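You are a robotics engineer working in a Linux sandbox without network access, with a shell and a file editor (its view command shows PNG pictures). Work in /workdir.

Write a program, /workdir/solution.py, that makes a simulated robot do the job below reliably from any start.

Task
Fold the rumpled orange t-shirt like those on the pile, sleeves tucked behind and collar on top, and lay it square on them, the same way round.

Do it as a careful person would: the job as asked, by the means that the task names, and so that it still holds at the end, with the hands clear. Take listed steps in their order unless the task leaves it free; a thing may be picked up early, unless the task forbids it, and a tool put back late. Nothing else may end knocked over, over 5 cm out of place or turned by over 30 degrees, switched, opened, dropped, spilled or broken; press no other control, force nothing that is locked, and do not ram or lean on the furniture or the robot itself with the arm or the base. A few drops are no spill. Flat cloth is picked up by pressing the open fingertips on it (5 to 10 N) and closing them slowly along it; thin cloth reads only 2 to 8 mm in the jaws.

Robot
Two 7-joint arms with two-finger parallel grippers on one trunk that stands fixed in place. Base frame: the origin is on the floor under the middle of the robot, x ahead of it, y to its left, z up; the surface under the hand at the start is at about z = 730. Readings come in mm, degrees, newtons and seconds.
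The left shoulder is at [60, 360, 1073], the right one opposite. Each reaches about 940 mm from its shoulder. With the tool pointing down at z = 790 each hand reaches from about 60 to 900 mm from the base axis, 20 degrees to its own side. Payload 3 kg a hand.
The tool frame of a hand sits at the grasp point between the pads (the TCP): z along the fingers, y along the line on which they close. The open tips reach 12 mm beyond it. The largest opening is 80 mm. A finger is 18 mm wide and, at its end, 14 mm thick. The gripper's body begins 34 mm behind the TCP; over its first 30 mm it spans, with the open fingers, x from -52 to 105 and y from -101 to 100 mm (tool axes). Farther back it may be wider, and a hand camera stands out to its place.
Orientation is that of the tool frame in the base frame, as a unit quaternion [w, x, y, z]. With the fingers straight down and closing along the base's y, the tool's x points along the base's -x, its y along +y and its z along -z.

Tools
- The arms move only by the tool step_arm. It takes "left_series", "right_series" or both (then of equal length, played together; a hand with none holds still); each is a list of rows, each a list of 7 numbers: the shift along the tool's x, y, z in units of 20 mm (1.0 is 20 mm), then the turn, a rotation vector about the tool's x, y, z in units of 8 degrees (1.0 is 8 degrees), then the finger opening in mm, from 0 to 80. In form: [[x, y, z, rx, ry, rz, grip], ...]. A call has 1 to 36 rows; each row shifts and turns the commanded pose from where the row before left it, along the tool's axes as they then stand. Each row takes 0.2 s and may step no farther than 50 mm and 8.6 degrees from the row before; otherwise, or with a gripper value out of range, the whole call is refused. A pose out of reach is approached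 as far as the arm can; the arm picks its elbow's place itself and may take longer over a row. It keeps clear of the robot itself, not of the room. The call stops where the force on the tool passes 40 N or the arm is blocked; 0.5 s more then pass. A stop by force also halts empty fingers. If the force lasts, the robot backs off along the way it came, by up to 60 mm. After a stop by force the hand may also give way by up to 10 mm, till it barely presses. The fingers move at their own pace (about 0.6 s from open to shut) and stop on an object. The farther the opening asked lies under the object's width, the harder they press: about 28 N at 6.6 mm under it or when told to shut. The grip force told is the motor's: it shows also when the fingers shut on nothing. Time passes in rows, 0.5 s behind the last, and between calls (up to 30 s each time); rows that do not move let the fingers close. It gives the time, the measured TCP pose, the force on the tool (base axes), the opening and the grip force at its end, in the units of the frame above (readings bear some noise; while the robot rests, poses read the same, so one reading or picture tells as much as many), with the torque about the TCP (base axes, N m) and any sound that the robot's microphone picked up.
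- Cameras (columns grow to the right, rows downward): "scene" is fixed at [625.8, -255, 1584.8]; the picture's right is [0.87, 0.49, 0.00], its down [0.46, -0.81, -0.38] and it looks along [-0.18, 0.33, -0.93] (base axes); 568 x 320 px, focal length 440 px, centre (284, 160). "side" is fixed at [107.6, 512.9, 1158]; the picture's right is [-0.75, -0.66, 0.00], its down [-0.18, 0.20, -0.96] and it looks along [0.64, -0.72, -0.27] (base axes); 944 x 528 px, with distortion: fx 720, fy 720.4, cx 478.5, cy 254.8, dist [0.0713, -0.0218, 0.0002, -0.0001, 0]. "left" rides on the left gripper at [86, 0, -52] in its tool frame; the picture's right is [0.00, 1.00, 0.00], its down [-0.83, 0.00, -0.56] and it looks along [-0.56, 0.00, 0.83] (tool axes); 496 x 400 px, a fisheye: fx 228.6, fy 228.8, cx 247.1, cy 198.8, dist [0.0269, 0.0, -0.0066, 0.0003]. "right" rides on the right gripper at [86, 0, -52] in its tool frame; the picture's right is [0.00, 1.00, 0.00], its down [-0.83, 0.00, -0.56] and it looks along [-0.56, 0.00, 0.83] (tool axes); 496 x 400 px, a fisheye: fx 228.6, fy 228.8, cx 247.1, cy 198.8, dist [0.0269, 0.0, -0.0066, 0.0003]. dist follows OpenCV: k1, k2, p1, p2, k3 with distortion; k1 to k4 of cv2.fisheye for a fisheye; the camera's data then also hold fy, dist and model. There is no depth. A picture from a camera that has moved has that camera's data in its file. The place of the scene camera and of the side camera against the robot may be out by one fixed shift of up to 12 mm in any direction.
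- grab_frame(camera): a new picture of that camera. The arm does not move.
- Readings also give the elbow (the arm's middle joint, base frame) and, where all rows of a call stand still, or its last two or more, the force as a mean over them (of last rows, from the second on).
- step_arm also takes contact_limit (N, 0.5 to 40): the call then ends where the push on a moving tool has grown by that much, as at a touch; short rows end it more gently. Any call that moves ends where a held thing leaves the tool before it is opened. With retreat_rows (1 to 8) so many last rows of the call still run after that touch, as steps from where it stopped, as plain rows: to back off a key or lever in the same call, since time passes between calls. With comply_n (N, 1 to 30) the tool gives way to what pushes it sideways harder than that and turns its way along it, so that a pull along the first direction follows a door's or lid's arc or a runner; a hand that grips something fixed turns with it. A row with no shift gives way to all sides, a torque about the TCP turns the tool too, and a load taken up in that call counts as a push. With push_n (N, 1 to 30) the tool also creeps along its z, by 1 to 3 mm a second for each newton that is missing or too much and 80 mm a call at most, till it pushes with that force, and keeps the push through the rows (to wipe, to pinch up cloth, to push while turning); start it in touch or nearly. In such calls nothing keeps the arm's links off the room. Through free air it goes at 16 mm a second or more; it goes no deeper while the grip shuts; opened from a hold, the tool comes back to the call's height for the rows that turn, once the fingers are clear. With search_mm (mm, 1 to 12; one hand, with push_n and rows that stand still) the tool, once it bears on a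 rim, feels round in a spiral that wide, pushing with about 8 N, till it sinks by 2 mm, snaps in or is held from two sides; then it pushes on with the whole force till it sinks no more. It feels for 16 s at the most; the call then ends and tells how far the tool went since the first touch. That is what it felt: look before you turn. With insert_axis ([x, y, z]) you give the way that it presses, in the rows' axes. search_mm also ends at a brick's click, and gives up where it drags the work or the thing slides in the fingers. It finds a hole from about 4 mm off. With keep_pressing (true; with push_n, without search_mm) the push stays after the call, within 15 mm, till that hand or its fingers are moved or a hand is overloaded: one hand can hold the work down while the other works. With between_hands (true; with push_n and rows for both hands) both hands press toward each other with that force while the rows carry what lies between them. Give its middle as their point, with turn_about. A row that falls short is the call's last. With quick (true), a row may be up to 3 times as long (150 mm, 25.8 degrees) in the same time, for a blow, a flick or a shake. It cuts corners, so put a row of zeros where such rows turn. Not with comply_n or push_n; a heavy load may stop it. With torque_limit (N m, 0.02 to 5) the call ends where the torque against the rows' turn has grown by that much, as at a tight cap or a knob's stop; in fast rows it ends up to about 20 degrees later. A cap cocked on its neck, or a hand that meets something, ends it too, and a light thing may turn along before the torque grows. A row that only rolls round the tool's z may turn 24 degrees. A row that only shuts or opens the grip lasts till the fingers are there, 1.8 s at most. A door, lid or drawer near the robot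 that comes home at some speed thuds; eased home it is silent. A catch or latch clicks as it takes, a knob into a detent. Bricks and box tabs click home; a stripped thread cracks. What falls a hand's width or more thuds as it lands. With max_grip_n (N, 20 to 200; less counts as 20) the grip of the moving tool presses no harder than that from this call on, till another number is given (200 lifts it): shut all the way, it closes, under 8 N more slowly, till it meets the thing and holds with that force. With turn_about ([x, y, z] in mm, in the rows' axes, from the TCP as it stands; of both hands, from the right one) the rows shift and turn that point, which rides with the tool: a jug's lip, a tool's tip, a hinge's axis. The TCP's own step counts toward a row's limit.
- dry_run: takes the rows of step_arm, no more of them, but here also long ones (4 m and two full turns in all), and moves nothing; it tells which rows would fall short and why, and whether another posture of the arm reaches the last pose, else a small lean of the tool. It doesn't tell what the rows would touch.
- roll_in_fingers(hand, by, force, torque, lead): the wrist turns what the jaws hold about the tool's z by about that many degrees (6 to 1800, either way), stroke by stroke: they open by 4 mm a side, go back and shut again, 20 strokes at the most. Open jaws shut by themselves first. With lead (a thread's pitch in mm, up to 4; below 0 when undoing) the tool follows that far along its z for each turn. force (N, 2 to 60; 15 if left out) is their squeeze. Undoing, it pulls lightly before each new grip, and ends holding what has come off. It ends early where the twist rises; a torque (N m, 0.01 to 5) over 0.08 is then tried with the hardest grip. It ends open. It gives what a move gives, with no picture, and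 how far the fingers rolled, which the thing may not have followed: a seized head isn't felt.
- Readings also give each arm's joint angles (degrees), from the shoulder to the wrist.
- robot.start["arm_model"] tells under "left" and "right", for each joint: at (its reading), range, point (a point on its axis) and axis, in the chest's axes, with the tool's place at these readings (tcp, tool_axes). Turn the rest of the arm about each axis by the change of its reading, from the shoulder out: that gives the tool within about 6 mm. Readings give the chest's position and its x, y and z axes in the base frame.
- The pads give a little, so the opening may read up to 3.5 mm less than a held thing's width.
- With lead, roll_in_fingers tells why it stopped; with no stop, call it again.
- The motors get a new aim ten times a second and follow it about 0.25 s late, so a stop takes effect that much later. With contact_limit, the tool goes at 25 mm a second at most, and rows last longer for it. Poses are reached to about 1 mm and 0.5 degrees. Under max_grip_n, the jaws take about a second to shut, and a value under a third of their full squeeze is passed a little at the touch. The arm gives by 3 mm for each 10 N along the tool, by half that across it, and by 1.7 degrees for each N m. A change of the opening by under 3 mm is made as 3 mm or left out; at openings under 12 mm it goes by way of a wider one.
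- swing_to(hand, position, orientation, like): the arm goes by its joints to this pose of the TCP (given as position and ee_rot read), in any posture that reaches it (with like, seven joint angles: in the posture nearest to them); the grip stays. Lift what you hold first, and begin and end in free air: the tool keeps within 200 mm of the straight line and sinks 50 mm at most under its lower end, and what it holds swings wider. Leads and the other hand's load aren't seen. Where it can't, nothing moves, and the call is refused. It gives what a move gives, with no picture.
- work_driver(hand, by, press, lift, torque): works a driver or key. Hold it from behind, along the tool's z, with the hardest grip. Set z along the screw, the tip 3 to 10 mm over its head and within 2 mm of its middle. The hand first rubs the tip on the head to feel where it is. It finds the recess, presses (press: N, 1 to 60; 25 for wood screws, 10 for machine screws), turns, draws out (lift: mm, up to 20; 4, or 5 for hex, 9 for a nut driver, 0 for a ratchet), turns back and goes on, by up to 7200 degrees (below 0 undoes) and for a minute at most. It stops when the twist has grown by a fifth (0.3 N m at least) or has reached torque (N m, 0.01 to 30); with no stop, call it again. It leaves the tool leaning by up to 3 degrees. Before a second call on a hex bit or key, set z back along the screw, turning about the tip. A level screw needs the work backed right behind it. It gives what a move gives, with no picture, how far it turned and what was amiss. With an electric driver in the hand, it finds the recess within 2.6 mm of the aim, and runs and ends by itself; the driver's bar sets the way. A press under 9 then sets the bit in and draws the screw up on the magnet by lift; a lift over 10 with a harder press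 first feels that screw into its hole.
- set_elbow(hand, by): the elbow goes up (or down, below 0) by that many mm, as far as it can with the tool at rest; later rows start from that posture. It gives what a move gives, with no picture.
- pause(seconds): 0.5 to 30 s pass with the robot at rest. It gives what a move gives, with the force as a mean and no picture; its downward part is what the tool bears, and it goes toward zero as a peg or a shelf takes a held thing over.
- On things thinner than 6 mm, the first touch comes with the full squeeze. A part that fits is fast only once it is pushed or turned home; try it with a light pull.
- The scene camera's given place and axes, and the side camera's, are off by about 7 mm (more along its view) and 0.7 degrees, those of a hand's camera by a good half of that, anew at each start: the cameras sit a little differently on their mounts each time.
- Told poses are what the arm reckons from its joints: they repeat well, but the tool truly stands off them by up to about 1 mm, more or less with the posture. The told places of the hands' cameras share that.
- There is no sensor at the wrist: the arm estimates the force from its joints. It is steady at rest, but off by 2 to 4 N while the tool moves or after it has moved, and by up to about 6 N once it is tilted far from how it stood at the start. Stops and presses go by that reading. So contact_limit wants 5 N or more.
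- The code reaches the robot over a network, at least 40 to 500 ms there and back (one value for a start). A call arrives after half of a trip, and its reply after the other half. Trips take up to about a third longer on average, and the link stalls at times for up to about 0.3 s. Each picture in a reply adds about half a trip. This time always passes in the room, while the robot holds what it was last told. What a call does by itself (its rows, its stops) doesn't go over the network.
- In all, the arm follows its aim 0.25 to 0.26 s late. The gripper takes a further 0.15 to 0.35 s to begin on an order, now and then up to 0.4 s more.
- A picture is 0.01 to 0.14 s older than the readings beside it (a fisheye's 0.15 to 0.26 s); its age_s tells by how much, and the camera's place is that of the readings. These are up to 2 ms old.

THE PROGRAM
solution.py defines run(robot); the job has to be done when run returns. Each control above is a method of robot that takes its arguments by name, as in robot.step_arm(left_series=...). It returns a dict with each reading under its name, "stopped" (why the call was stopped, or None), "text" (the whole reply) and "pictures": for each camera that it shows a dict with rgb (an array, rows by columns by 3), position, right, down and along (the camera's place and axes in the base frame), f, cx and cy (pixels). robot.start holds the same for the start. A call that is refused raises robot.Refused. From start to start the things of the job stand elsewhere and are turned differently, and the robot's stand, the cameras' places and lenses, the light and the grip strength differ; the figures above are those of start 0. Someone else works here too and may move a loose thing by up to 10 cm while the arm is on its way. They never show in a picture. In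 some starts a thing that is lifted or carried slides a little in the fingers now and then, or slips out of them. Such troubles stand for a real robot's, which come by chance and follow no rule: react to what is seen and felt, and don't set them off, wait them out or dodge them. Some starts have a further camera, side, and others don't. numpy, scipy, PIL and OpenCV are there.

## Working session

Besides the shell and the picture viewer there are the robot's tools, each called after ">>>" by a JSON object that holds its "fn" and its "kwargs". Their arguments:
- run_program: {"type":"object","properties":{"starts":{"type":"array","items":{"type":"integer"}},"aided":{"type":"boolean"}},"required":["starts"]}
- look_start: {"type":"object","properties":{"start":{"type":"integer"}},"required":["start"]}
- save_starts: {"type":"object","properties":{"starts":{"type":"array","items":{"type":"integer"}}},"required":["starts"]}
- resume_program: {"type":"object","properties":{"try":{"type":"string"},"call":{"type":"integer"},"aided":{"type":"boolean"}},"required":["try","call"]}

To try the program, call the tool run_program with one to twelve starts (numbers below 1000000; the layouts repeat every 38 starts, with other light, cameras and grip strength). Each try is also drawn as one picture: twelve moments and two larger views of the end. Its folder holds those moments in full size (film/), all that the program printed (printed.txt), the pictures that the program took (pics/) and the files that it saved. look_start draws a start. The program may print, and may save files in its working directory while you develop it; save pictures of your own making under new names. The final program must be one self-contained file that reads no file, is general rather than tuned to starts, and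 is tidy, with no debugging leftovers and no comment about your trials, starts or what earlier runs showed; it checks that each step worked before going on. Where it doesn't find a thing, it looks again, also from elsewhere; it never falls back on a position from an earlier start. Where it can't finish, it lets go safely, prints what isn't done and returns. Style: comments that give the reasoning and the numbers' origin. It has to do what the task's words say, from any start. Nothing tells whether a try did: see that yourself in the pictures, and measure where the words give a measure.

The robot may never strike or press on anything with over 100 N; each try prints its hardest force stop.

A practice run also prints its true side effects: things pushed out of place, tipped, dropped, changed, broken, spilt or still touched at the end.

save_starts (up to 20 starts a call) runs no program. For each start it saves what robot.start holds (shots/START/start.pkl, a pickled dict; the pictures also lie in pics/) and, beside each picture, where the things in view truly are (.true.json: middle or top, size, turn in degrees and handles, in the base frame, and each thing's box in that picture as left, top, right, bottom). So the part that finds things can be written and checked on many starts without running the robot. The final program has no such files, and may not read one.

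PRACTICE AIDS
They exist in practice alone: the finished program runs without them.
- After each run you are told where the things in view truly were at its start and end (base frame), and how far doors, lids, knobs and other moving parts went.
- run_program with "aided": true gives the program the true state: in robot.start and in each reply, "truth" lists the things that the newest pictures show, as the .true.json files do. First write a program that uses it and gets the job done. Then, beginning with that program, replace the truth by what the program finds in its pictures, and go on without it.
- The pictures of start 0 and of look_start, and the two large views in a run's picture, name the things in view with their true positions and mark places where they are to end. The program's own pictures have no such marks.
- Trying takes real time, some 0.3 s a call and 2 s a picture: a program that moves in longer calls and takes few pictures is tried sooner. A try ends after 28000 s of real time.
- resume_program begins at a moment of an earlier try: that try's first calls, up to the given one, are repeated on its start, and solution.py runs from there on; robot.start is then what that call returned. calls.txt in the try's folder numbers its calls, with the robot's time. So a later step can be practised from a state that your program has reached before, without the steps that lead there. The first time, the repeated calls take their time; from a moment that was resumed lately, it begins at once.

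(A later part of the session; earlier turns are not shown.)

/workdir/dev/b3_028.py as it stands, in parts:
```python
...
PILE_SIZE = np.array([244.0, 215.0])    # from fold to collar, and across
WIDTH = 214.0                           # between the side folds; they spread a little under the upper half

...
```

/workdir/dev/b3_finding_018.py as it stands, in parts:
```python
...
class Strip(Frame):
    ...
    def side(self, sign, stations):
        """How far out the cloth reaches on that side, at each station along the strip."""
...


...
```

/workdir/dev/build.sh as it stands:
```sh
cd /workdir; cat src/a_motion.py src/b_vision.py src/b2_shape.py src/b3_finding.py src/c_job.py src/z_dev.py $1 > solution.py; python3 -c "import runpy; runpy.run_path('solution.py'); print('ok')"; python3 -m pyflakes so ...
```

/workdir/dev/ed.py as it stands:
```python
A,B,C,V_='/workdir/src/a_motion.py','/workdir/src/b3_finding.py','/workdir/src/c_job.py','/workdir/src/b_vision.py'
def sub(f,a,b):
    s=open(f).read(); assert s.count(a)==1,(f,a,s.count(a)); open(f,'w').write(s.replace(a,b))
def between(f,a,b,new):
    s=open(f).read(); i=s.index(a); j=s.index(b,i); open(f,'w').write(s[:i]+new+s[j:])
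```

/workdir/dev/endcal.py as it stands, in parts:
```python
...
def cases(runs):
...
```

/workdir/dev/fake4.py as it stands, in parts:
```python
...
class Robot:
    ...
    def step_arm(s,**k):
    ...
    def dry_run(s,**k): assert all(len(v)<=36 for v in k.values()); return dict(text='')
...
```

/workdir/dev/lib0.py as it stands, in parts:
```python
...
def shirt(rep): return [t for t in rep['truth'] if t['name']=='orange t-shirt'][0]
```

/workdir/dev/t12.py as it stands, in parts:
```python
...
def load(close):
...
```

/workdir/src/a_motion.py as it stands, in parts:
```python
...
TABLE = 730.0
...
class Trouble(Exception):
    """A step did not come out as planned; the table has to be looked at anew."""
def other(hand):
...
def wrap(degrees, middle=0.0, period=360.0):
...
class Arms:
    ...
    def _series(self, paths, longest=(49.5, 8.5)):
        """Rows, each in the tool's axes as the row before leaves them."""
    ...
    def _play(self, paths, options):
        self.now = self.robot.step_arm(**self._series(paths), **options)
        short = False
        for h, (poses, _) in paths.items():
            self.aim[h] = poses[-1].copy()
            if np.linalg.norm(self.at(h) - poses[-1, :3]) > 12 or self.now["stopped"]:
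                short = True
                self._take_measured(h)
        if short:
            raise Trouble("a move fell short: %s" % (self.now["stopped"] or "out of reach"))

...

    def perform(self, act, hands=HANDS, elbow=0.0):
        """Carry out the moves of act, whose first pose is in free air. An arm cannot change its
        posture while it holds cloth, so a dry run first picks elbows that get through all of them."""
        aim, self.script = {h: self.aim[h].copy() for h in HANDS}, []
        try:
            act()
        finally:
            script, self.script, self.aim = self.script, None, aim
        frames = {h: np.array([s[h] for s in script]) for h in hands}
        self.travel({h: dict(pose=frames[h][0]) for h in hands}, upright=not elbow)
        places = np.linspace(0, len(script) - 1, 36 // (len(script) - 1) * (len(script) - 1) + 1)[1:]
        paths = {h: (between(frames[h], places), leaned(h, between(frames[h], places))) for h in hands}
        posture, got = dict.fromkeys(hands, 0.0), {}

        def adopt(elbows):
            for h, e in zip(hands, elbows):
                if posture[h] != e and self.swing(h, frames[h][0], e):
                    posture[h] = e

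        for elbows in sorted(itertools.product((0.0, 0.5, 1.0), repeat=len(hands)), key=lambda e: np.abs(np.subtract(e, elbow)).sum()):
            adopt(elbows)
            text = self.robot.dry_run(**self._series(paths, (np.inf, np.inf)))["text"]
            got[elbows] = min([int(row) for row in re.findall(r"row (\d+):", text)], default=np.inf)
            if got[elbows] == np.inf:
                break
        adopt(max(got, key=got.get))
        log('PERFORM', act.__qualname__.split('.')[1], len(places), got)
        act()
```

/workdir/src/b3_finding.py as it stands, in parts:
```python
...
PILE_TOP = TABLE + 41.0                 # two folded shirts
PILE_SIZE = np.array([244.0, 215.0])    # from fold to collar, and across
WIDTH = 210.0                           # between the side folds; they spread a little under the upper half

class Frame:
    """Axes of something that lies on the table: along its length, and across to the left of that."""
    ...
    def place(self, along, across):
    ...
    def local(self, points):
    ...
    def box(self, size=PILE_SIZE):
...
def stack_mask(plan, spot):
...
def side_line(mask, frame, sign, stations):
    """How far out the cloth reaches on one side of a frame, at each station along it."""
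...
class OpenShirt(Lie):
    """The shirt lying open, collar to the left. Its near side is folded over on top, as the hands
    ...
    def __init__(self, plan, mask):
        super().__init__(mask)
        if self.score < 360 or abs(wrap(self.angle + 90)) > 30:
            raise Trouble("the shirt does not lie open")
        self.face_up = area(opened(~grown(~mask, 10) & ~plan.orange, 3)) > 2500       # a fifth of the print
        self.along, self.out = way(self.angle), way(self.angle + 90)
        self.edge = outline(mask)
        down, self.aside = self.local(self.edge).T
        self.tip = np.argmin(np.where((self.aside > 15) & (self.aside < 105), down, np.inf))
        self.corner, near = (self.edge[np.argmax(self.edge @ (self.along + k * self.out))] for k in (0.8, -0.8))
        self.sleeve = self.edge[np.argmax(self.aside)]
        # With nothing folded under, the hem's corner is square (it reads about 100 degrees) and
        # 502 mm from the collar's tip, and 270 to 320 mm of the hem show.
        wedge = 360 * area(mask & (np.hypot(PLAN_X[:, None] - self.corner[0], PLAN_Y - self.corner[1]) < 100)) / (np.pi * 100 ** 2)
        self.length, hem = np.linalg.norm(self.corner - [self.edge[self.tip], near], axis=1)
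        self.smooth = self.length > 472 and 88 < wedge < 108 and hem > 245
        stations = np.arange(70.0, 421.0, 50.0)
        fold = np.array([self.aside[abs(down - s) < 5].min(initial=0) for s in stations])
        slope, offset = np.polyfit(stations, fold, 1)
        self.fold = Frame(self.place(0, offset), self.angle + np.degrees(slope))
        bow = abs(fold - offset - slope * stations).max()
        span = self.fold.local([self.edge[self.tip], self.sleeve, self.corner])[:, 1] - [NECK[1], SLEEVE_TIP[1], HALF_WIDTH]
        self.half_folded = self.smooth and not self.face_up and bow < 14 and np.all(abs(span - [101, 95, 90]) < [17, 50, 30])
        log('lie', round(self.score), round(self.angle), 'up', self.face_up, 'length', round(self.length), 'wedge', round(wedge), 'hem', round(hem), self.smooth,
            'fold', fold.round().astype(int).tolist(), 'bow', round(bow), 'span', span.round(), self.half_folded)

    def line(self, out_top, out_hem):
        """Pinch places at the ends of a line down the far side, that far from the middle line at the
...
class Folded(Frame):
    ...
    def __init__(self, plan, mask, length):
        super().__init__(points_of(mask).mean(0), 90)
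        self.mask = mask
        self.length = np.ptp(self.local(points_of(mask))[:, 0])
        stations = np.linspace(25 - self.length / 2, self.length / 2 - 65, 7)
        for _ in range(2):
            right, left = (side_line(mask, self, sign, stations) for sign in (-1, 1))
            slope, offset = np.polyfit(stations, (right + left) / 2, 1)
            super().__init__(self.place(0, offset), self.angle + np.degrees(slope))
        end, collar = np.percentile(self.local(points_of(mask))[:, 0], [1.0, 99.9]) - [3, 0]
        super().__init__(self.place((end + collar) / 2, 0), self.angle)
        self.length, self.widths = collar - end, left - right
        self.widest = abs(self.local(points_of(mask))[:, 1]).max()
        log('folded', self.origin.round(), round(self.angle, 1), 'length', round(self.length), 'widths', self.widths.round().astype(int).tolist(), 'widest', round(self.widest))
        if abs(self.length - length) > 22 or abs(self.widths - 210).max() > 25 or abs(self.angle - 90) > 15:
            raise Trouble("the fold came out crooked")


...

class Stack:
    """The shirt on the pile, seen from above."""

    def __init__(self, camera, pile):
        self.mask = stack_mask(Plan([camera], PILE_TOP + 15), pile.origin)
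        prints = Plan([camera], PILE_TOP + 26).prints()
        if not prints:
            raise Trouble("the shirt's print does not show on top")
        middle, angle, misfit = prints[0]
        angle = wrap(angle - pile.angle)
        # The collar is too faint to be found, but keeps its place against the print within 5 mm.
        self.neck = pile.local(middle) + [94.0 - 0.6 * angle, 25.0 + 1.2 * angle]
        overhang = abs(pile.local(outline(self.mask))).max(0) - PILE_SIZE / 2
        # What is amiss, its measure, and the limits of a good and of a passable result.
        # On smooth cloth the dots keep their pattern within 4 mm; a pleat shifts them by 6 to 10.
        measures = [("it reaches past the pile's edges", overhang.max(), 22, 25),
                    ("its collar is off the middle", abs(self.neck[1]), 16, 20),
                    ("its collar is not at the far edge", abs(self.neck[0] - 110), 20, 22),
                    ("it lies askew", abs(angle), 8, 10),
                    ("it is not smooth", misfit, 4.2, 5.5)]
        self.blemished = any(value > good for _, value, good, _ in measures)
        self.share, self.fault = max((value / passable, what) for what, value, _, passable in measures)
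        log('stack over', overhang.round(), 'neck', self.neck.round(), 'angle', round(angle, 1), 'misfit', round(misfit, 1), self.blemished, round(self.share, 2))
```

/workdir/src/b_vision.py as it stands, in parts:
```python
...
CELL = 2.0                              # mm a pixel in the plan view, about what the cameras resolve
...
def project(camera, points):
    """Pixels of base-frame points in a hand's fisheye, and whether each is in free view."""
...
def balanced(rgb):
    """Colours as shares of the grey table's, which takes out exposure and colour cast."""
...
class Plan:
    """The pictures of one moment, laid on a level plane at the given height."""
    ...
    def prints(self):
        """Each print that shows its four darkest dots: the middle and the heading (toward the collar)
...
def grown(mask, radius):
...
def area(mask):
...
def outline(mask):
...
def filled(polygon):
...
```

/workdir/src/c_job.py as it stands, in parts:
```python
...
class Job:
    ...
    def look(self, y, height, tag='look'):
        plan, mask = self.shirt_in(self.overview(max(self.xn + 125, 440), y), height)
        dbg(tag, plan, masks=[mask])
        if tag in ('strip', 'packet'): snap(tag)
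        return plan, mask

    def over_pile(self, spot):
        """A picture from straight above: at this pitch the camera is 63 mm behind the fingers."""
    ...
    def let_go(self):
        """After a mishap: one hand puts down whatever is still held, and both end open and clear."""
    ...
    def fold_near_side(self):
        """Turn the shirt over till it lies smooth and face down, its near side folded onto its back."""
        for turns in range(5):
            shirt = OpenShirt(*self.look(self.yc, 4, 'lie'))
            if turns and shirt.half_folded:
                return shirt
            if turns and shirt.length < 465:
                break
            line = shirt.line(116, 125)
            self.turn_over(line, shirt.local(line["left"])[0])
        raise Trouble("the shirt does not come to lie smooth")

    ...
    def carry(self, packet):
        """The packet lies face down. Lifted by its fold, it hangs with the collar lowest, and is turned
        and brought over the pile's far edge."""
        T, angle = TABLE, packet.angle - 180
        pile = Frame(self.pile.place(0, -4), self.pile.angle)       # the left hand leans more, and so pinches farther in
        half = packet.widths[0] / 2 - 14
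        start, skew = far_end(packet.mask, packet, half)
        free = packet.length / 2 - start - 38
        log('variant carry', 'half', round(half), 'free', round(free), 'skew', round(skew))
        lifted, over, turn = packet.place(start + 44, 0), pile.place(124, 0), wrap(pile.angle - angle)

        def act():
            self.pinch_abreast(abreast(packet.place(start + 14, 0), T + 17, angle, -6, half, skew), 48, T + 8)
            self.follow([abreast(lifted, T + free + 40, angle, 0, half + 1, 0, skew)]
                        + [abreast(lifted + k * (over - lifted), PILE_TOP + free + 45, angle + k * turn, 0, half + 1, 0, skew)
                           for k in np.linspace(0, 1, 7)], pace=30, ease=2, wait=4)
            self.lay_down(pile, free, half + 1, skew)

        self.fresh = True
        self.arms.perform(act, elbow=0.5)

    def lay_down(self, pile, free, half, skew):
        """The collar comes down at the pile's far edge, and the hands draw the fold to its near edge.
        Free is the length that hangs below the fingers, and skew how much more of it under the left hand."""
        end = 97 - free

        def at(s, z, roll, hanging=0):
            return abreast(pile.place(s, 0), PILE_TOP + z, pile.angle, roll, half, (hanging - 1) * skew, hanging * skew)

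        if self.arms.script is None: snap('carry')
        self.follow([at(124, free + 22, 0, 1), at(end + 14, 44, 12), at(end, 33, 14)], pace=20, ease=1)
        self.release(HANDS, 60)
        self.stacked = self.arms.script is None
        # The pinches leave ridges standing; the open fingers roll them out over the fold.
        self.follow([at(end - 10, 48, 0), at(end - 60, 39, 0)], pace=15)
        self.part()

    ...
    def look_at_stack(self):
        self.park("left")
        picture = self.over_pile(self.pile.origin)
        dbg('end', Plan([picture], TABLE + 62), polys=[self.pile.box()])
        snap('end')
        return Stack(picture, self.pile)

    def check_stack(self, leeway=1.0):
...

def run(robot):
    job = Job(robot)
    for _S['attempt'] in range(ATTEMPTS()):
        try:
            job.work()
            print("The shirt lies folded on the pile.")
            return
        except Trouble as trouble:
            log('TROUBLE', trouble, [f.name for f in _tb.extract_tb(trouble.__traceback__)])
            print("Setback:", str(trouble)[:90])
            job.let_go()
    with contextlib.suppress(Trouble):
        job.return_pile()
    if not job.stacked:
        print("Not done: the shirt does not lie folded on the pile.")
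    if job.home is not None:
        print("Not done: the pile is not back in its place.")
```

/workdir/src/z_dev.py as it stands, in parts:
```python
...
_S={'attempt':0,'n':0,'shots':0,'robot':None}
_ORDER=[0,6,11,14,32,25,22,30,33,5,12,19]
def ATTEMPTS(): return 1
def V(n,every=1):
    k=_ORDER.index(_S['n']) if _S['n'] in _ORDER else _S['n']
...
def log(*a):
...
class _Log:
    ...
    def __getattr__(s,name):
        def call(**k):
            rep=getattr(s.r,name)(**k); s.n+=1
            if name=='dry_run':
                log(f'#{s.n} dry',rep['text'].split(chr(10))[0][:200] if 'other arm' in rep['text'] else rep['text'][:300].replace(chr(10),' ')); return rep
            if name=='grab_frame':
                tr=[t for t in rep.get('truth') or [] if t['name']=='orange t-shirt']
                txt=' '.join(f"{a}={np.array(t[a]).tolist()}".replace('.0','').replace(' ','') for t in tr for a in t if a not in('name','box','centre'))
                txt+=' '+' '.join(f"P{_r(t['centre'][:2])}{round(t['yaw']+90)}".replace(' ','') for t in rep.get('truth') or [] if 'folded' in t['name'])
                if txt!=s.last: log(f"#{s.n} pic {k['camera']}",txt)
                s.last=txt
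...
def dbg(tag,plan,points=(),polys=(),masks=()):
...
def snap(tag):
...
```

View /workdir/view/a.jpg

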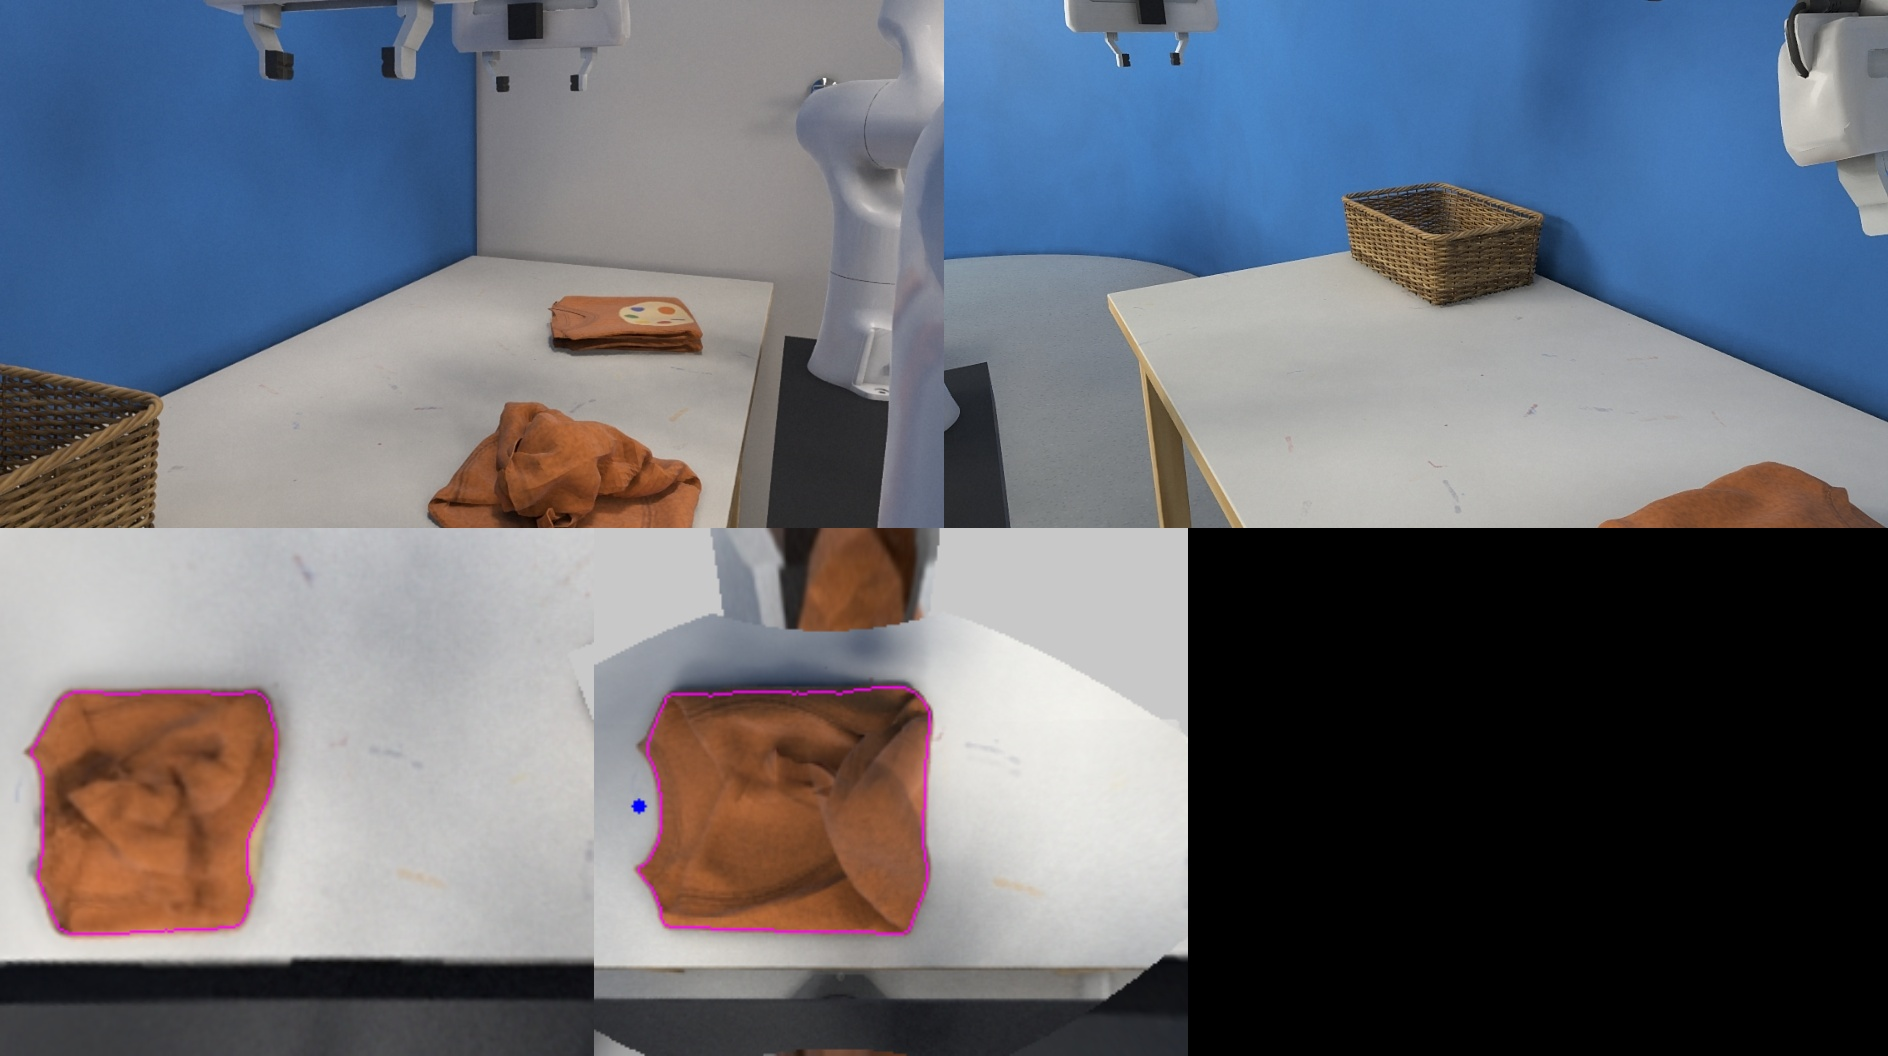

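View /workdir/runs/029_start17/film.png

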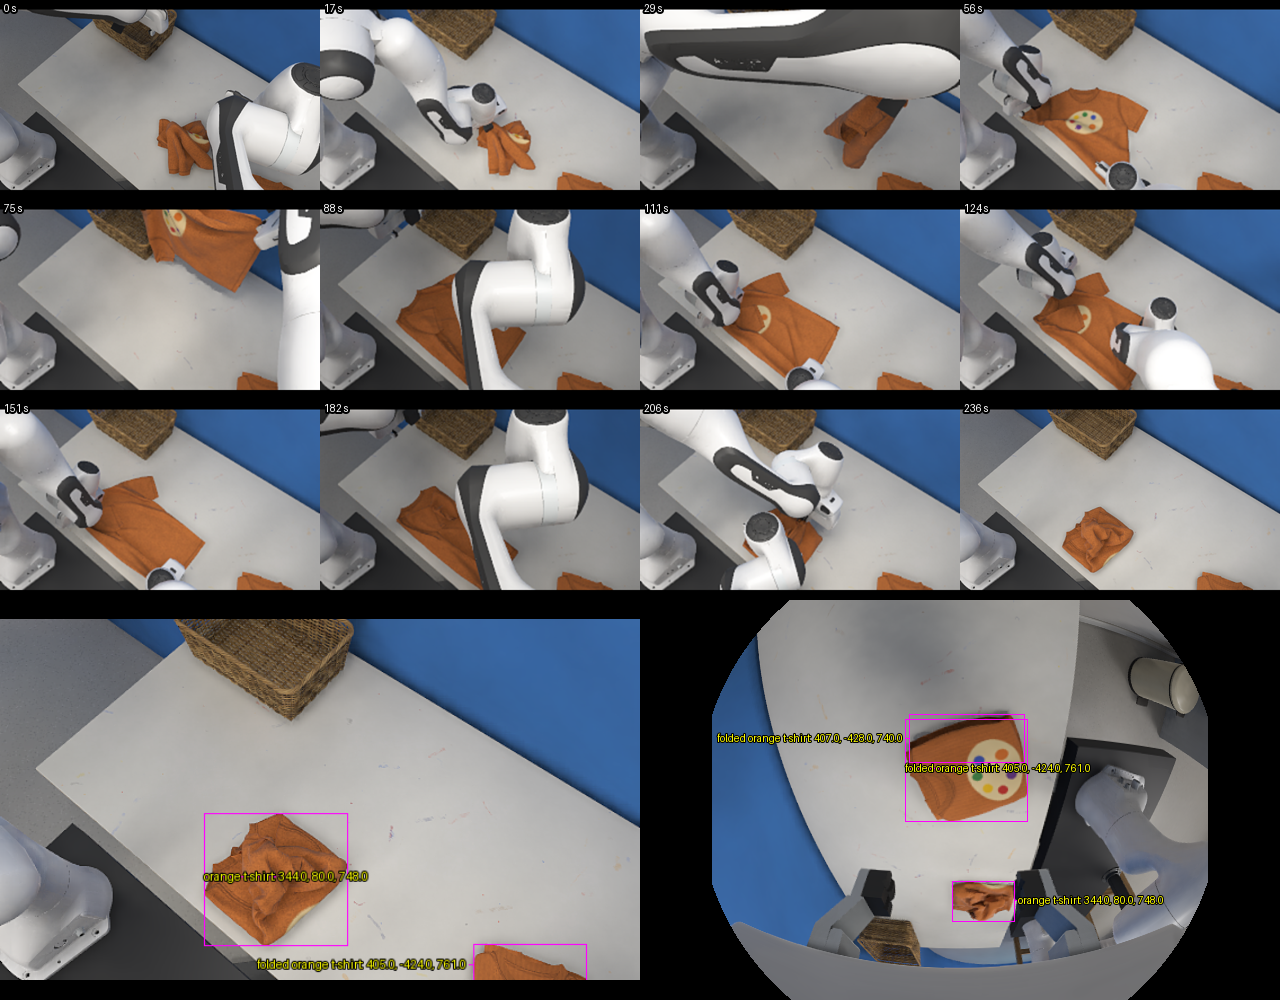

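```bash
cd /workdir && ls runs/029_start17/film; tail -25 runs/029_start17/calls.txt | cut -c1-160
```

```text
00_0s.png
01_17s.png
02_29s.png
03_56s.png
04_75s.png
05_88s.png
06_111s.png
07_124s.png
08_151s.png
09_182s.png
10_206s.png
11_236s.png
72 188.3 s step_arm
73 190.5 s swing_to
74 192.0 s swing_to
75 192.4 s dry_run
76 194.2 s step_arm
77 195.5 s step_arm
78 197.6 s step_arm
79 201.5 s step_arm
80 206.1 s step_arm
81 206.4 s grab_frame
82 207.1 s grab_frame
83 210.5 s step_arm
84 212.4 s step_arm
85 214.6 s step_arm
86 216.7 s step_arm
87 220.4 s step_arm
88 222.9 s swing_to
89 223.3 s grab_frame
90 223.9 s grab_frame
91 224.7 s grab_frame
92 226.6 s step_arm
93 228.8 s step_arm
94 230.3 s step_arm
95 233.6 s step_arm
96 236.3 s swing_to
```

```bash
cd /workdir && cat dev/endcal2.py; grep -n 'def over_pile' -A5 src/c_job.py; python3 - <<'E'
import pickle
c=pickle.load(open('/workdir/runs/029_start9/d20_end.pkl','rb'))[0]; print(c['position'],c['along'])
E
```

```text
import sys
sys.path.insert(0,'/workdir/dev')
from endcal import *
X=[];Y=[];ims=[]
def ortho_pile(cam,pile,z,half=150,s=0.9):
    a=np.arange(half,-half,-1/s); g=pile.origin+a[:,None,None]*pile.along+a[None,:,None]*pile.across
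    g=np.concatenate([g,np.full(g.shape[:2]+(1,),z)],-1).astype(np.float32)
    u,v,_=project(cam,g); return cv2.remap(balanced(cam['rgb']),u.astype(np.float32),v.astype(np.float32),cv2.INTER_CUBIC)
for name,k,cam,pile,c,neck,top in cases(sys.argv[1].split(',')):
    if k: continue
    plan=Plan([cam],PILE_TOP+26)
    pr=[(pile.local(m),wrap(a-pile.angle),f) for m,a,f in plan.prints()][:1]
    if pr and abs(pr[0][1])<25: X.append([*pr[0][0],pr[0][1],1]); Y.append(neck)
    im=np.clip(ortho_pile(cam,pile,PILE_TOP+16)*230,0,255).astype(np.uint8)[:,:,::-1].copy()
    cv2.rectangle(im,(int((150-107.5)*.9),int((150-122)*.9)),(int((150+107.5)*.9),int((150+122)*.9)),(255,0,0),1)
    cv2.putText(im,f'{name} t{top:.0f}',(4,14),0,0.5,(0,130,0),2); ims.append(im)
X=np.array(X);Y=np.array(Y)
for j in (0,1):
    w=np.linalg.lstsq(X[:,2:],Y[:,j]-X[:,j],rcond=None)[0]; print(j,w.round(2),np.std(Y[:,j]-X[:,j]-X[:,2:]@w).round(1))
    w=np.linalg.lstsq(X,Y[:,j],rcond=None)[0]; print(j,w.round(2),np.std(Y[:,j]-X@w).round(1))
while len(ims)%7: ims.append(ims[0]*0)
cv2.imwrite('/workdir/view/a.jpg',np.vstack([np.hstack(ims[i:i+7]) for i in range(0,len(ims),7)]),[1,90])
94:    def over_pile(self, spot):
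95-        """A picture from straight above: at this pitch the camera is 63 mm behind the fingers."""
96-        self.arms.travel({"right": dict(xy=np.clip(spot + [0, -20], [400, -900], [800, 0]), z=TABLE + 340, yaw=90, pitch=-20, roll=0, grip=80)})
97-        return self.arms.picture("right")
98-
99-    def locate_pile(self, spot):
[ 674.4 -435.8 1148.2] [-0.0023  0.2472 -0.969 ]
```

```bash
cd /workdir && sed -n 1,30p dev/endcal.py; cat > dev/ridge.py <<'E'
import sys
sys.path.insert(0,'/workdir/dev')
from endcal import *
def ortho_pile(cam,pile,z,half=150,s=0.7):
    a=np.arange(half,-half,-1/s); g=pile.origin+a[:,None,None]*pile.along+a[None,:,None]*pile.across
    g=np.concatenate([g,np.full(g.shape[:2]+(1,),z)],-1).astype(np.float32)
    u,v,_=project(cam,g); return cv2.remap(balanced(cam['rgb']),u.astype(np.float32),v.astype(np.float32),cv2.INTER_CUBIC)
def creases(cam,pile):
    plan=Plan([cam],PILE_TOP+26)
    top=filled(Frame(pile.place(-20,0),pile.angle).box([180,180]))
    plain=top&~grown(~(plan.orange&(plan.red<0.72)),6)
    L=np.log(plan.light)
    b=lambda s:cv2.GaussianBlur(L*plain,(0,0),s)/np.maximum(cv2.GaussianBlur(plain.astype(np.float32),(0,0),s),1e-3)
    d=abs(b(1.0)-b(4))
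    return area(plain&(d>0.04)),area(plain&(d>0.06))
out=[]
for name,k,cam,pile,c,neck,top in cases(sys.argv[1].split(',')):
    m=creases(cam,pile)
    pr=Plan([cam],PILE_TOP+26).prints()
    im=np.clip(ortho_pile(cam,pile,PILE_TOP+16)*230,0,255).astype(np.uint8)[:,:,::-1].copy()
    cv2.putText(im,f'{name} t{top:.0f}',(4,14),0,0.5,(0,130,0),2); cv2.putText(im,f'{m[0]:.0f} {m[1]:.0f} m{pr[0][2] if pr else -1:.1f}',(4,204),0,0.5,(200,0,0),2); out.append((m[0],im))
ims=[i for _,i in sorted(out,key=lambda o:o[0])]
while len(ims)%9: ims.append(ims[0]*0)
cv2.imwrite('/workdir/view/a.jpg',np.vstack([np.hstack(ims[i:i+9]) for i in range(0,len(ims),9)]),[1,90])
E
python3 dev/ridge.py 028,029
```

```text
"features of the end pictures against the truth"
import sys,glob,re,pickle,numpy as np,cv2,os
sys.path.insert(0,'/workdir/dev')
from zoom import *
def cases(runs):
    for r in runs:
        for d in sorted(glob.glob(f'/workdir/runs/{r}_start*'),key=lambda d:int(d.split('start')[1])):
            fs=sorted(glob.glob(d+'/d*_end.pkl')); k=0; last=P=None
            for l in open(d+'/log.txt'):
                if ' pic ' in l:
                    if ' P[' in l: P=re.findall(r'P(\[[-\d,]+\])(-?\d+)',l)[0]
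                    if 'corners' in l: last=l
                if l.startswith('stack') and k<len(fs):
                    g=lambda key:np.array(eval(re.search(r'\b'+key+r'=(\S+)',last).group(1)),float)
                    pile=Frame(eval(P[0]),float(P[1]))
                    yield f"{r[1:]}_{d.split('start')[1]}",k,pickle.load(open(fs[k],'rb'))[0],pile,pile.local(g('corners')[:,:2]),pile.local(g('neck')[:2]),g('top_z')-771
                    k+=1
if __name__=='__main__':
  for name,k,cam,pile,c,neck,top in cases(sys.argv[1].split(',')):
    if k: continue
    try: along,across=pile.local(outline(stack_mask(Plan([cam],PILE_TOP+12),pile.origin))).T
    except Trouble: print(name,'none'); continue
    pr=[(pile.local(m),wrap(a-pile.angle),f) for m,a,f in Plan([cam],PILE_TOP+26).prints()][:1]
    s=''
    for m,a,f in pr: s=f'print {m.round()} {a:5.1f} misfit {f:4.1f} neck? {(m+112*way(a)).round()}'
    print(f'{name:7s} true al {c[:,0].min():4.0f} {c[:,0].max():4.0f} ac {c[:,1].min():4.0f} {c[:,1].max():4.0f} neck {neck.round()} top {top:.0f} | seen al {along.min():4.0f} {along.max():4.0f} ac {across.min():4.0f} {across.max():4.0f}',s)
```

View /workdir/view/a.jpg

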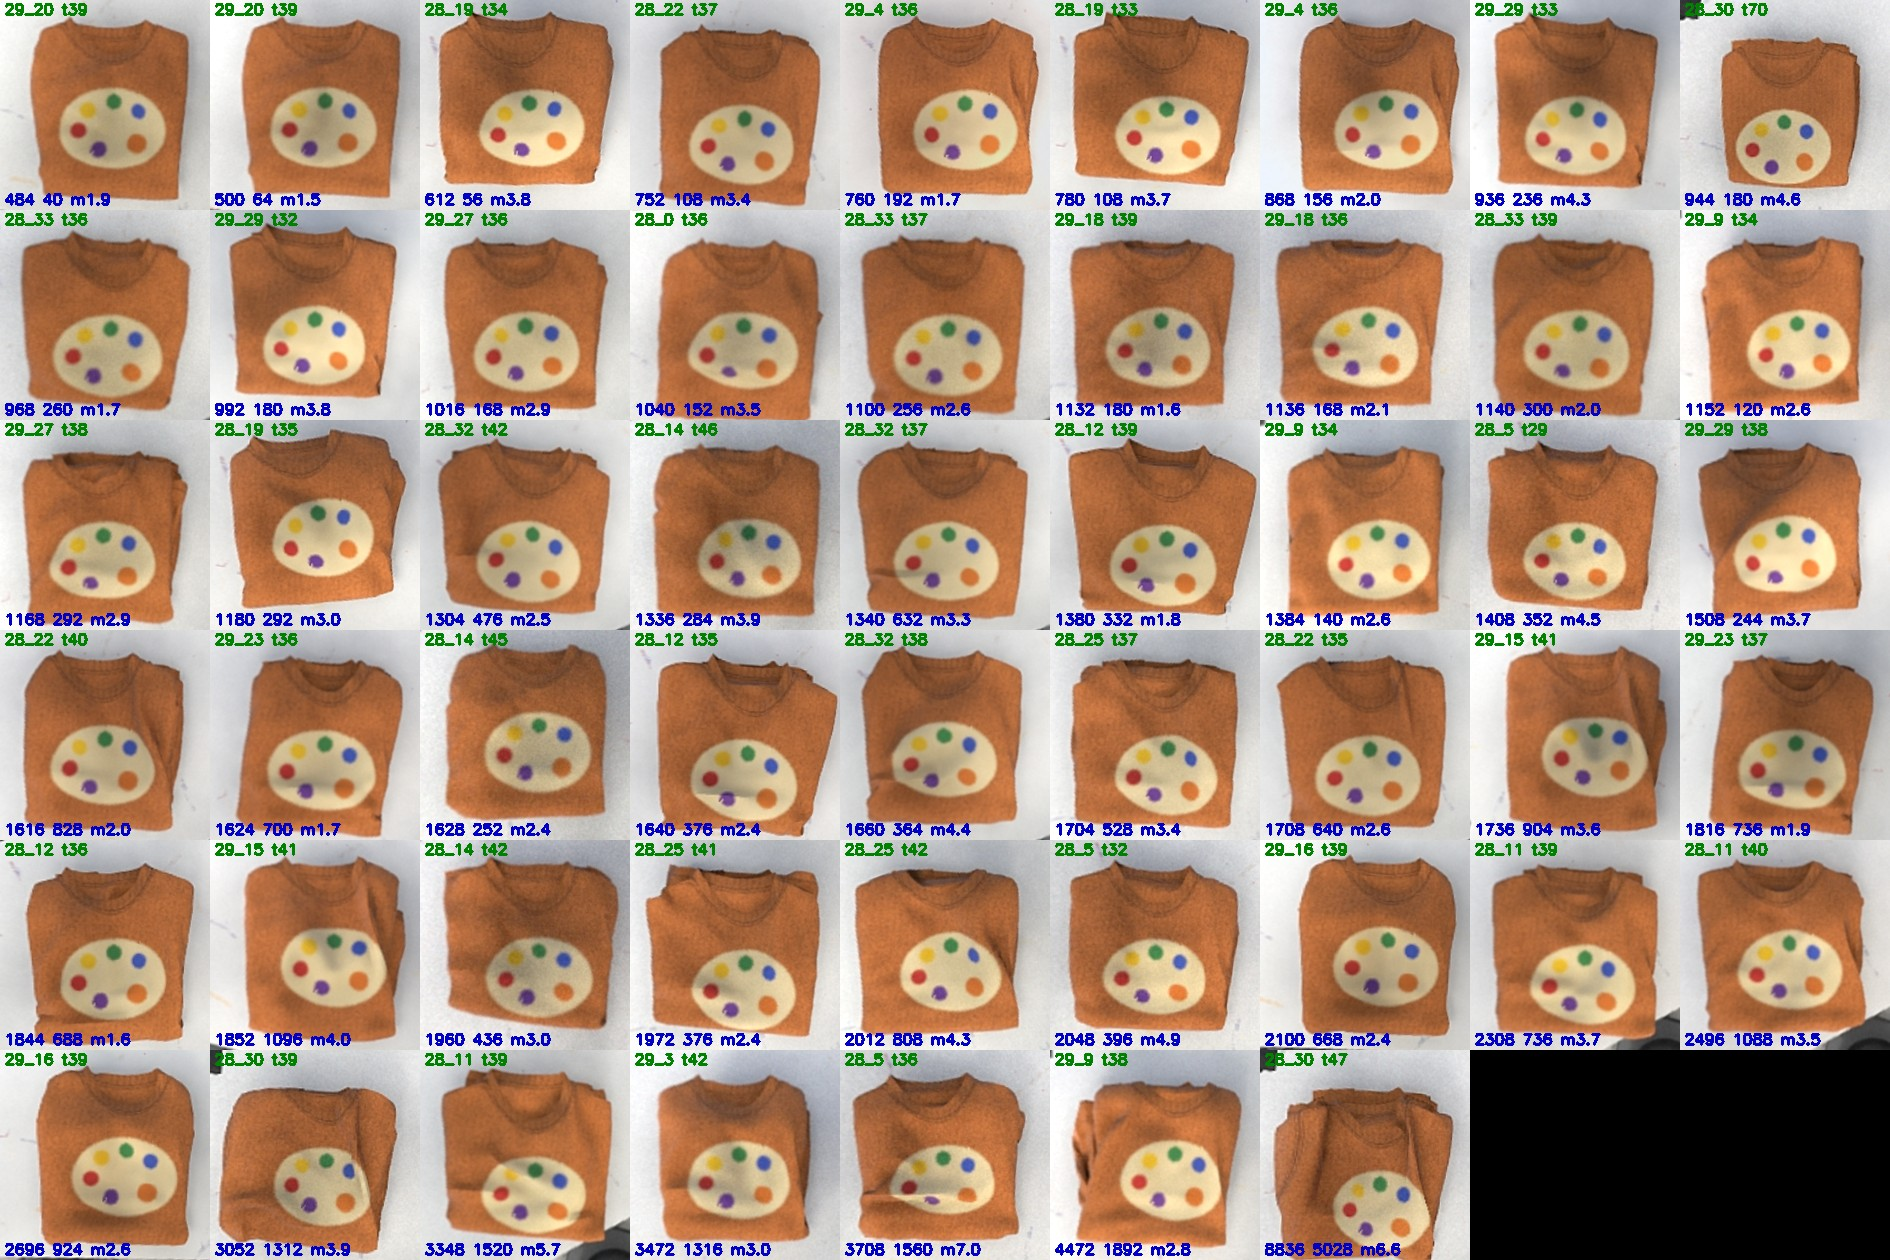

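```bash
cd /workdir && cat > dev/stick.py <<'E'
import sys
sys.path.insert(0,'/workdir/dev')
from endcal import *
def creases(plan,pile,c,l):
    top=filled(Frame(pile.place(c,0),pile.angle).box([l,180]))
    plain=top&~grown(~(plan.orange&(plan.red<0.72)),6)
    L=np.log(plan.light)
    b=lambda s:cv2.GaussianBlur(L*plain,(0,0),s)/np.maximum(cv2.GaussianBlur(plain.astype(np.float32),(0,0),s),1e-3)
    return area(plain&(abs(b(1.0)-b(4))>0.06))
for name,k,cam,pile,c,neck,top in cases(sys.argv[1].split(',')):
    m=stack_mask(Plan([cam],PILE_TOP+15),pile.origin); S=np.arange(-95,96,5.)
    r,l=(abs(side_line(m,pile,s,S)) for s in(-1,1)); plan=Plan([cam],PILE_TOP+26)
    print(f'{name:6s} {k} right max {r.max():.0f} ex {r.max()-np.median(r):3.0f} left max {l.max():.0f} ex {l.max()-np.median(l):3.0f} | true r {-c[:,1].min():.0f} l {c[:,1].max():.0f} | creases',*[f'{creases(plan,pile,*a):5.0f}' for a in((-20,180),(-10,160),(-8,146))])
E
python3 dev/stick.py 028,029
```

```text
28_0   0 right max 122 ex   9 left max 110 ex   4 | true r 110 l 114 | creases   152   152    84
28_5   0 right max 112 ex  12 left max 130 ex   9 | true r 108 l 136 | creases  1560  1576   904
28_5   1 right max 118 ex   7 left max 122 ex   2 | true r 121 l 121 | creases   396   200   140
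28_5   2 right max 116 ex  10 left max 124 ex   3 | true r 121 l 118 | creases   352   256   176
28_11  0 right max 114 ex   6 left max 124 ex   7 | true r 111 l 123 | creases  1088   564   460
28_11  1 right max 116 ex   2 left max 117 ex   3 | true r 115 l 119 | creases   736   696   708
28_11  2 right max 122 ex   5 left max 118 ex   6 | true r 113 l 109 | creases  1520  1492  1204
28_12  0 right max 125 ex  11 left max 111 ex   7 | true r 116 l 108 | creases   688   260   212
28_12  1 right max 145 ex  19 left max 110 ex   1 | true r 134 l 117 | creases   376   376   240
28_12  2 right max 142 ex  16 left max 122 ex   9 | true r 136 l 116 | creases   332   212   188
28_14  0 right max 115 ex   4 left max 112 ex   2 | true r 108 l 103 | creases   252   140    76
28_14  1 right max 119 ex   3 left max 115 ex   3 | true r 116 l 108 | creases   284   280   228
28_14  2 right max 131 ex   9 left max 115 ex   6 | true r 124 l 128 | creases   436   424   276
28_19  0 right max 127 ex  16 left max 120 ex   5 | true r 110 l 122 | creases   292   296   160
28_19  1 right max 124 ex   9 left max 122 ex   2 | true r 116 l 124 | creases    56    56    28
28_19  2 right max 131 ex  11 left max 116 ex   2 | true r 133 l 109 | creases   108   100    84
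28_22  0 right max 111 ex   5 left max 115 ex   2 | true r 91 l 115 | creases   828   856   892
28_22  1 right max 119 ex   6 left max 107 ex   3 | true r 117 l 106 | creases   108    92    68
28_22  2 right max 114 ex   4 left max 124 ex  11 | true r 110 l 101 | creases   640   640   600
28_25  0 right max 104 ex   3 left max 127 ex   5 | true r 108 l 119 | creases   808   788   756
28_25  1 right max 116 ex   4 left max 119 ex   4 | true r 117 l 112 | creases   528   528   384
28_25  2 right max 119 ex   4 left max 127 ex   9 | true r 114 l 113 | creases   376   380   396Traceback (most recent call last):
  File "/workdir/dev/stick.py", line 12, in <module>
    r,l=(abs(side_line(m,pile,s,S)) for s in(-1,1)); plan=Plan([cam],PILE_TOP+26)
    ^^^
  File "/workdir/dev/stick.py", line 12, in <genexpr>
    r,l=(abs(side_line(m,pile,s,S)) for s in(-1,1)); plan=Plan([cam],PILE_TOP+26)
             ~~~~~~~~~^^^^^^^^^^^^
  File "<string>", line 570, in side_line
  File "<string>", line 563, in edge_point
zoom.Trouble: no cloth where it should lie
```

```bash
cd /workdir && sed -i 's/S=np.arange(-95,96,5.)/S=np.arange(-90,86,5.)/' dev/stick.py && python3 dev/stick.py 029; python3 dev/stick.py 028 2>&1 | tail -9
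```

```text
29_3   0 right max 106 ex   4 left max 110 ex   4 | true r 105 l 113 | creases  1316  1096  1140
29_4   0 right max 132 ex  10 left max 95 ex   2 | true r 117 l 94 | creases   192   192   160
29_4   1 right max 133 ex   9 left max 93 ex   2 | true r 119 l 93 | creases   156   152   132
29_9   0 right max 121 ex  12 left max 117 ex   8 | true r 118 l 114 | creases  1892  1352  1216
29_9   1 right max 110 ex   5 left max 118 ex   7 | true r 107 l 140 | creases   120    80    20
29_9   2 right max 111 ex   5 left max 110 ex   3 | true r 108 l 136 | creases   140   116    80
29_15  0 right max 127 ex  11 left max 100 ex   2 | true r 111 l 104 | creases  1096  1128   928
29_15  1 right max 129 ex  10 left max 98 ex   2 | true r 112 l 102 | creases   904   884   756
29_16  0 right max 126 ex   7 left max 97 ex   5 | true r 110 l 87 | creases   924   172   300
29_16  1 right max 128 ex   8 left max 94 ex   4 | true r 113 l 85 | creases   668    68   108
29_18  0 right max 109 ex   8 left max 126 ex   5 | true r 110 l 117 | creases   168   172   132
29_18  1 right max 111 ex   7 left max 120 ex   6 | true r 112 l 113 | creases   180   176   132
29_20  0 right max 117 ex   5 left max 106 ex   6 | true r 113 l 101 | creases    40    40   104
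29_20  1 right max 119 ex   5 left max 103 ex   5 | true r 114 l 93 | creases    64    64   104
29_23  0 right max 123 ex  10 left max 108 ex  11 | true r 118 l 107 | creases   700   568   284
29_23  1 right max 124 ex  11 left max 104 ex   8 | true r 120 l 100 | creases   736   588   288
29_27  0 right max 115 ex  10 left max 117 ex   6 | true r 94 l 107 | creases   292   296   120
29_27  1 right max 115 ex  11 left max 115 ex   4 | true r 115 l 104 | creases   168   156   132
29_29  0 right max 107 ex   4 left max 122 ex  10 | true r 107 l 120 | creases   244   228   272
29_29  1 right max 114 ex  10 left max 120 ex   7 | true r 120 l 113 | creases   180   184   164
29_29  2 right max 116 ex  10 left max 113 ex   4 | true r 122 l 112 | creases   236   240   216
28_30  0 right max 115 ex  10 left max 136 ex   5 | true r 115 l 139 | creases  1312  1372  1264
28_30  1 right max 123 ex  12 left max 129 ex   3 | true r 128 l 117 | creases  5028  5116  4684
28_30  2 right max 105 ex   4 left max 91 ex   3 | true r -276 l 425 | creases   180   180   128
28_32  0 right max 107 ex   3 left max 118 ex   6 | true r 105 l 107 | creases   364   372   392
28_32  1 right max 115 ex   5 left max 123 ex   7 | true r 118 l 113 | creases   632   668   692
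28_32  2 right max 119 ex   9 left max 123 ex   8 | true r 123 l 111 | creases   476   484   484
28_33  0 right max 110 ex   3 left max 116 ex   2 | true r 106 l 107 | creases   300   300   180
28_33  1 right max 111 ex   4 left max 118 ex   4 | true r 104 l 120 | creases   256   232   236
28_33  2 right max 118 ex   5 left max 118 ex   4 | true r 122 l 115 | creases   260   260   240
```

```bash
cd /workdir && cp src/c_job.py dev/c_job_029.py && PYTHONPATH=dev python3 - <<'E'
from ed import *
sub(C,"line = shirt.line(116, 125)","line = shirt.line(117, 135)")
sub(B,"WIDTH = 210.0 ","WIDTH = 214.0 ")
sub(B,"span - [101, 95, 90]) < [17, 50, 30]","span - [102, 95, 100]) < [17, 50, 19]")
sub(B,"abs(self.widths - 210).max() > 25","abs(self.widths - 207).max() > 29")
sub(C,"self.pile.place(0, -4)","self.pile.place(0, -3)")
s=open(B).read(); i=s.index("class Stack:")
open(B,'w').write(s[:i]+'''def creases(plan, region):
    """The mm2 of plain cloth that are 6 % lighter or darker than what lies within a finger's width."""
    plain = region & ~grown(~plan.orange | (plan.red > 0.72), 6)
    fine, coarse = (cv2.GaussianBlur(np.log(plan.light) * plain, (0, 0), blur / CELL)
                    / np.maximum(cv2.GaussianBlur(plain.astype(np.float32), (0, 0), blur / CELL), 1e-3) for blur in (2, 8))
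    return area(plain & (abs(fine - coarse) > 0.06))


class Stack:
    """The shirt on the pile, seen from above its right side and above its left one. The top lies
    70 mm over the table, so from one side it would hide what hangs down the other."""

    def __init__(self, cameras, pile):
        self.mask, from_left = (stack_mask(Plan([camera], PILE_TOP + 15), pile.origin) for camera in cameras)
        whole = np.where(filled(Frame(pile.place(0, 200), pile.angle).box([600, 400])), from_left, self.mask)
        overhang = abs(pile.local(outline(whole))).max(0) - PILE_SIZE / 2
        sides = [sign * side_line(whole, pile, sign, range(-90, 90, 5)) for sign in (-1, 1)]
        top = Plan(cameras[:1], PILE_TOP + 26)
        prints = top.prints()
        if not prints:
            raise Trouble("the shirt's print does not show on top")
        middle, angle, misfit = prints[0]
        angle = wrap(angle - pile.angle)
        # The collar is too faint to be found, but keeps its place against the print within 5 mm.
        self.neck = pile.local(middle) + [94.0 - 0.6 * angle, 25.0 + 1.2 * angle]
        # What is amiss, its measure, and the limits of a good and of a passable result.
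        # On smooth cloth the dots keep their pattern within 4 mm; a pleat shifts them by 6 to 10.
        measures = [("it reaches past the pile's edges", overhang.max(), 22, 25),
                    ("something sticks out", max(side.max() - np.median(side) for side in sides), 14, 15),
                    ("its collar is off the middle", abs(self.neck[1]), 16, 21),
                    ("its collar is not at the far edge", abs(self.neck[0] - 110), 20, 22),
                    ("it lies askew", abs(angle), 8, 10),
                    ("its print is pleated", misfit, 4.5, 5.5),
                    ("it is creased", creases(top, filled(Frame(pile.place(-10, 0), pile.angle).box([160, 180]))), 750, 1200)]
        self.blemished = any(value > good for _, value, good, _ in measures)
        self.share, self.fault = max((value / passable, what) for what, value, _, passable in measures)
        log('stack over', overhang.round(), 'neck', self.neck.round(), 'angle', round(angle, 1), [round(float(m[1]), 1) for m in measures], self.blemished, round(self.share, 2))
''')
sub(C,'''        picture = self.over_pile(self.pile.origin)
        dbg('end', Plan([picture], TABLE + 62), polys=[self.pile.box()])
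        snap('end')
        return Stack(picture, self.pile)
''','''        cameras = [self.over_pile(spot) for spot in (self.pile.origin, self.pile.place(60, 105) + [0, 83])]
        dbg('end', Plan(cameras[:1], TABLE + 62), polys=[self.pile.box()])
        dbg('side', Plan(cameras[1:], TABLE + 56), polys=[self.pile.box()])
        return Stack(cameras, self.pile)
''')
sub(C,"        if tag in ('strip', 'packet'): snap(tag)\n","")
sub(C,"        if self.arms.script is None: snap('carry')\n","")
sub(C,'''    for _S['attempt'] in range(ATTEMPTS()):
        try:''','''    for _ in range(ATTEMPTS):
        try:''')
sub(C,'''            job.let_go()
''','''            job.let_go()
        if job.arms.now["t"] > PATIENCE:
            break
''')
sub(C,'''def run(robot):''','''ATTEMPTS = 10
PATIENCE = 1300.0                       # s after which no attempt is begun; a whole one takes 300 to 600


def run(robot):''')
sub(A,'''        self.now = self.robot.step_arm(**self._series(paths), **options)
''','''        try:
            self.now = self.robot.step_arm(**self._series(paths), **options)
        except self.robot.Refused as refusal:
            raise Trouble("a move was refused: %s" % refusal) from refusal
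''')
sub(A,'''            text = self.robot.dry_run(**self._series(paths, (np.inf, np.inf)))["text"]
            got[elbows] = min([int(row) for row in re.findall(r"row (\\d+):", text)], default=np.inf)
''','''            got[elbows] = self._first_short_row(paths)
''')
sub(A,'''    def perform(self''','''    def _first_short_row(self, paths):
        try:
            text = self.robot.dry_run(**self._series(paths, (np.inf, np.inf)))["text"]
        except self.robot.Refused:
            return np.inf
        return min([int(row) for row in re.findall(r"row (\\d+):", text)], default=np.inf)

    def perform(self''')
Z='/workdir/src/z_dev.py'
sub(Z,"def ATTEMPTS(): return 1\n",'''PATIENCE=262
_FORCED=(2,10,21,35)
_bring,_open=Job.bring_pile,Job.open_up
def _b(self,packet):
    if _S['n'] in _FORCED: raise Trouble('forced')
    _bring(self,packet)
def _o(self,*a):
    _open(self,*a)
    if _S.get('opened'): OpenShirt(*self.look(self.yc,4,'lie')); raise KeyError('opened')
    _S['opened']=1
Job.bring_pile,Job.open_up=_b,_o
''')
sub(Z,"            if name=='dry_run':\n","            if rep.get('t',0)>540: raise KeyError('time')\n            if name=='dry_run':\n")
E
sh dev/build.sh; python3 dev/fake4.py 029_start4 "ATTEMPTS=1" | tail -12; grep -l 'Refused' runs/0*/log.txt | head
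```

```text
ok
route 186 [(90, np.float64(115.96598782696414))]
shove 90 116 right 0 [ 742. -170.  746.]
PERFORM shove 35 {(0.0,): inf}
return 7 -116 1.1
route 186 [(90, np.float64(115.96598782696414))]
shove 90 116 right 0 [ 742. -170.  746.]
PERFORM shove 35 {(0.0,): inf}
return 7 -116 1.1
route 186 [(90, np.float64(115.96598782696414))]
shove 90 116 right 0 [ 742. -170.  746.]
PERFORM shove 35 {(0.0,): inf}
```

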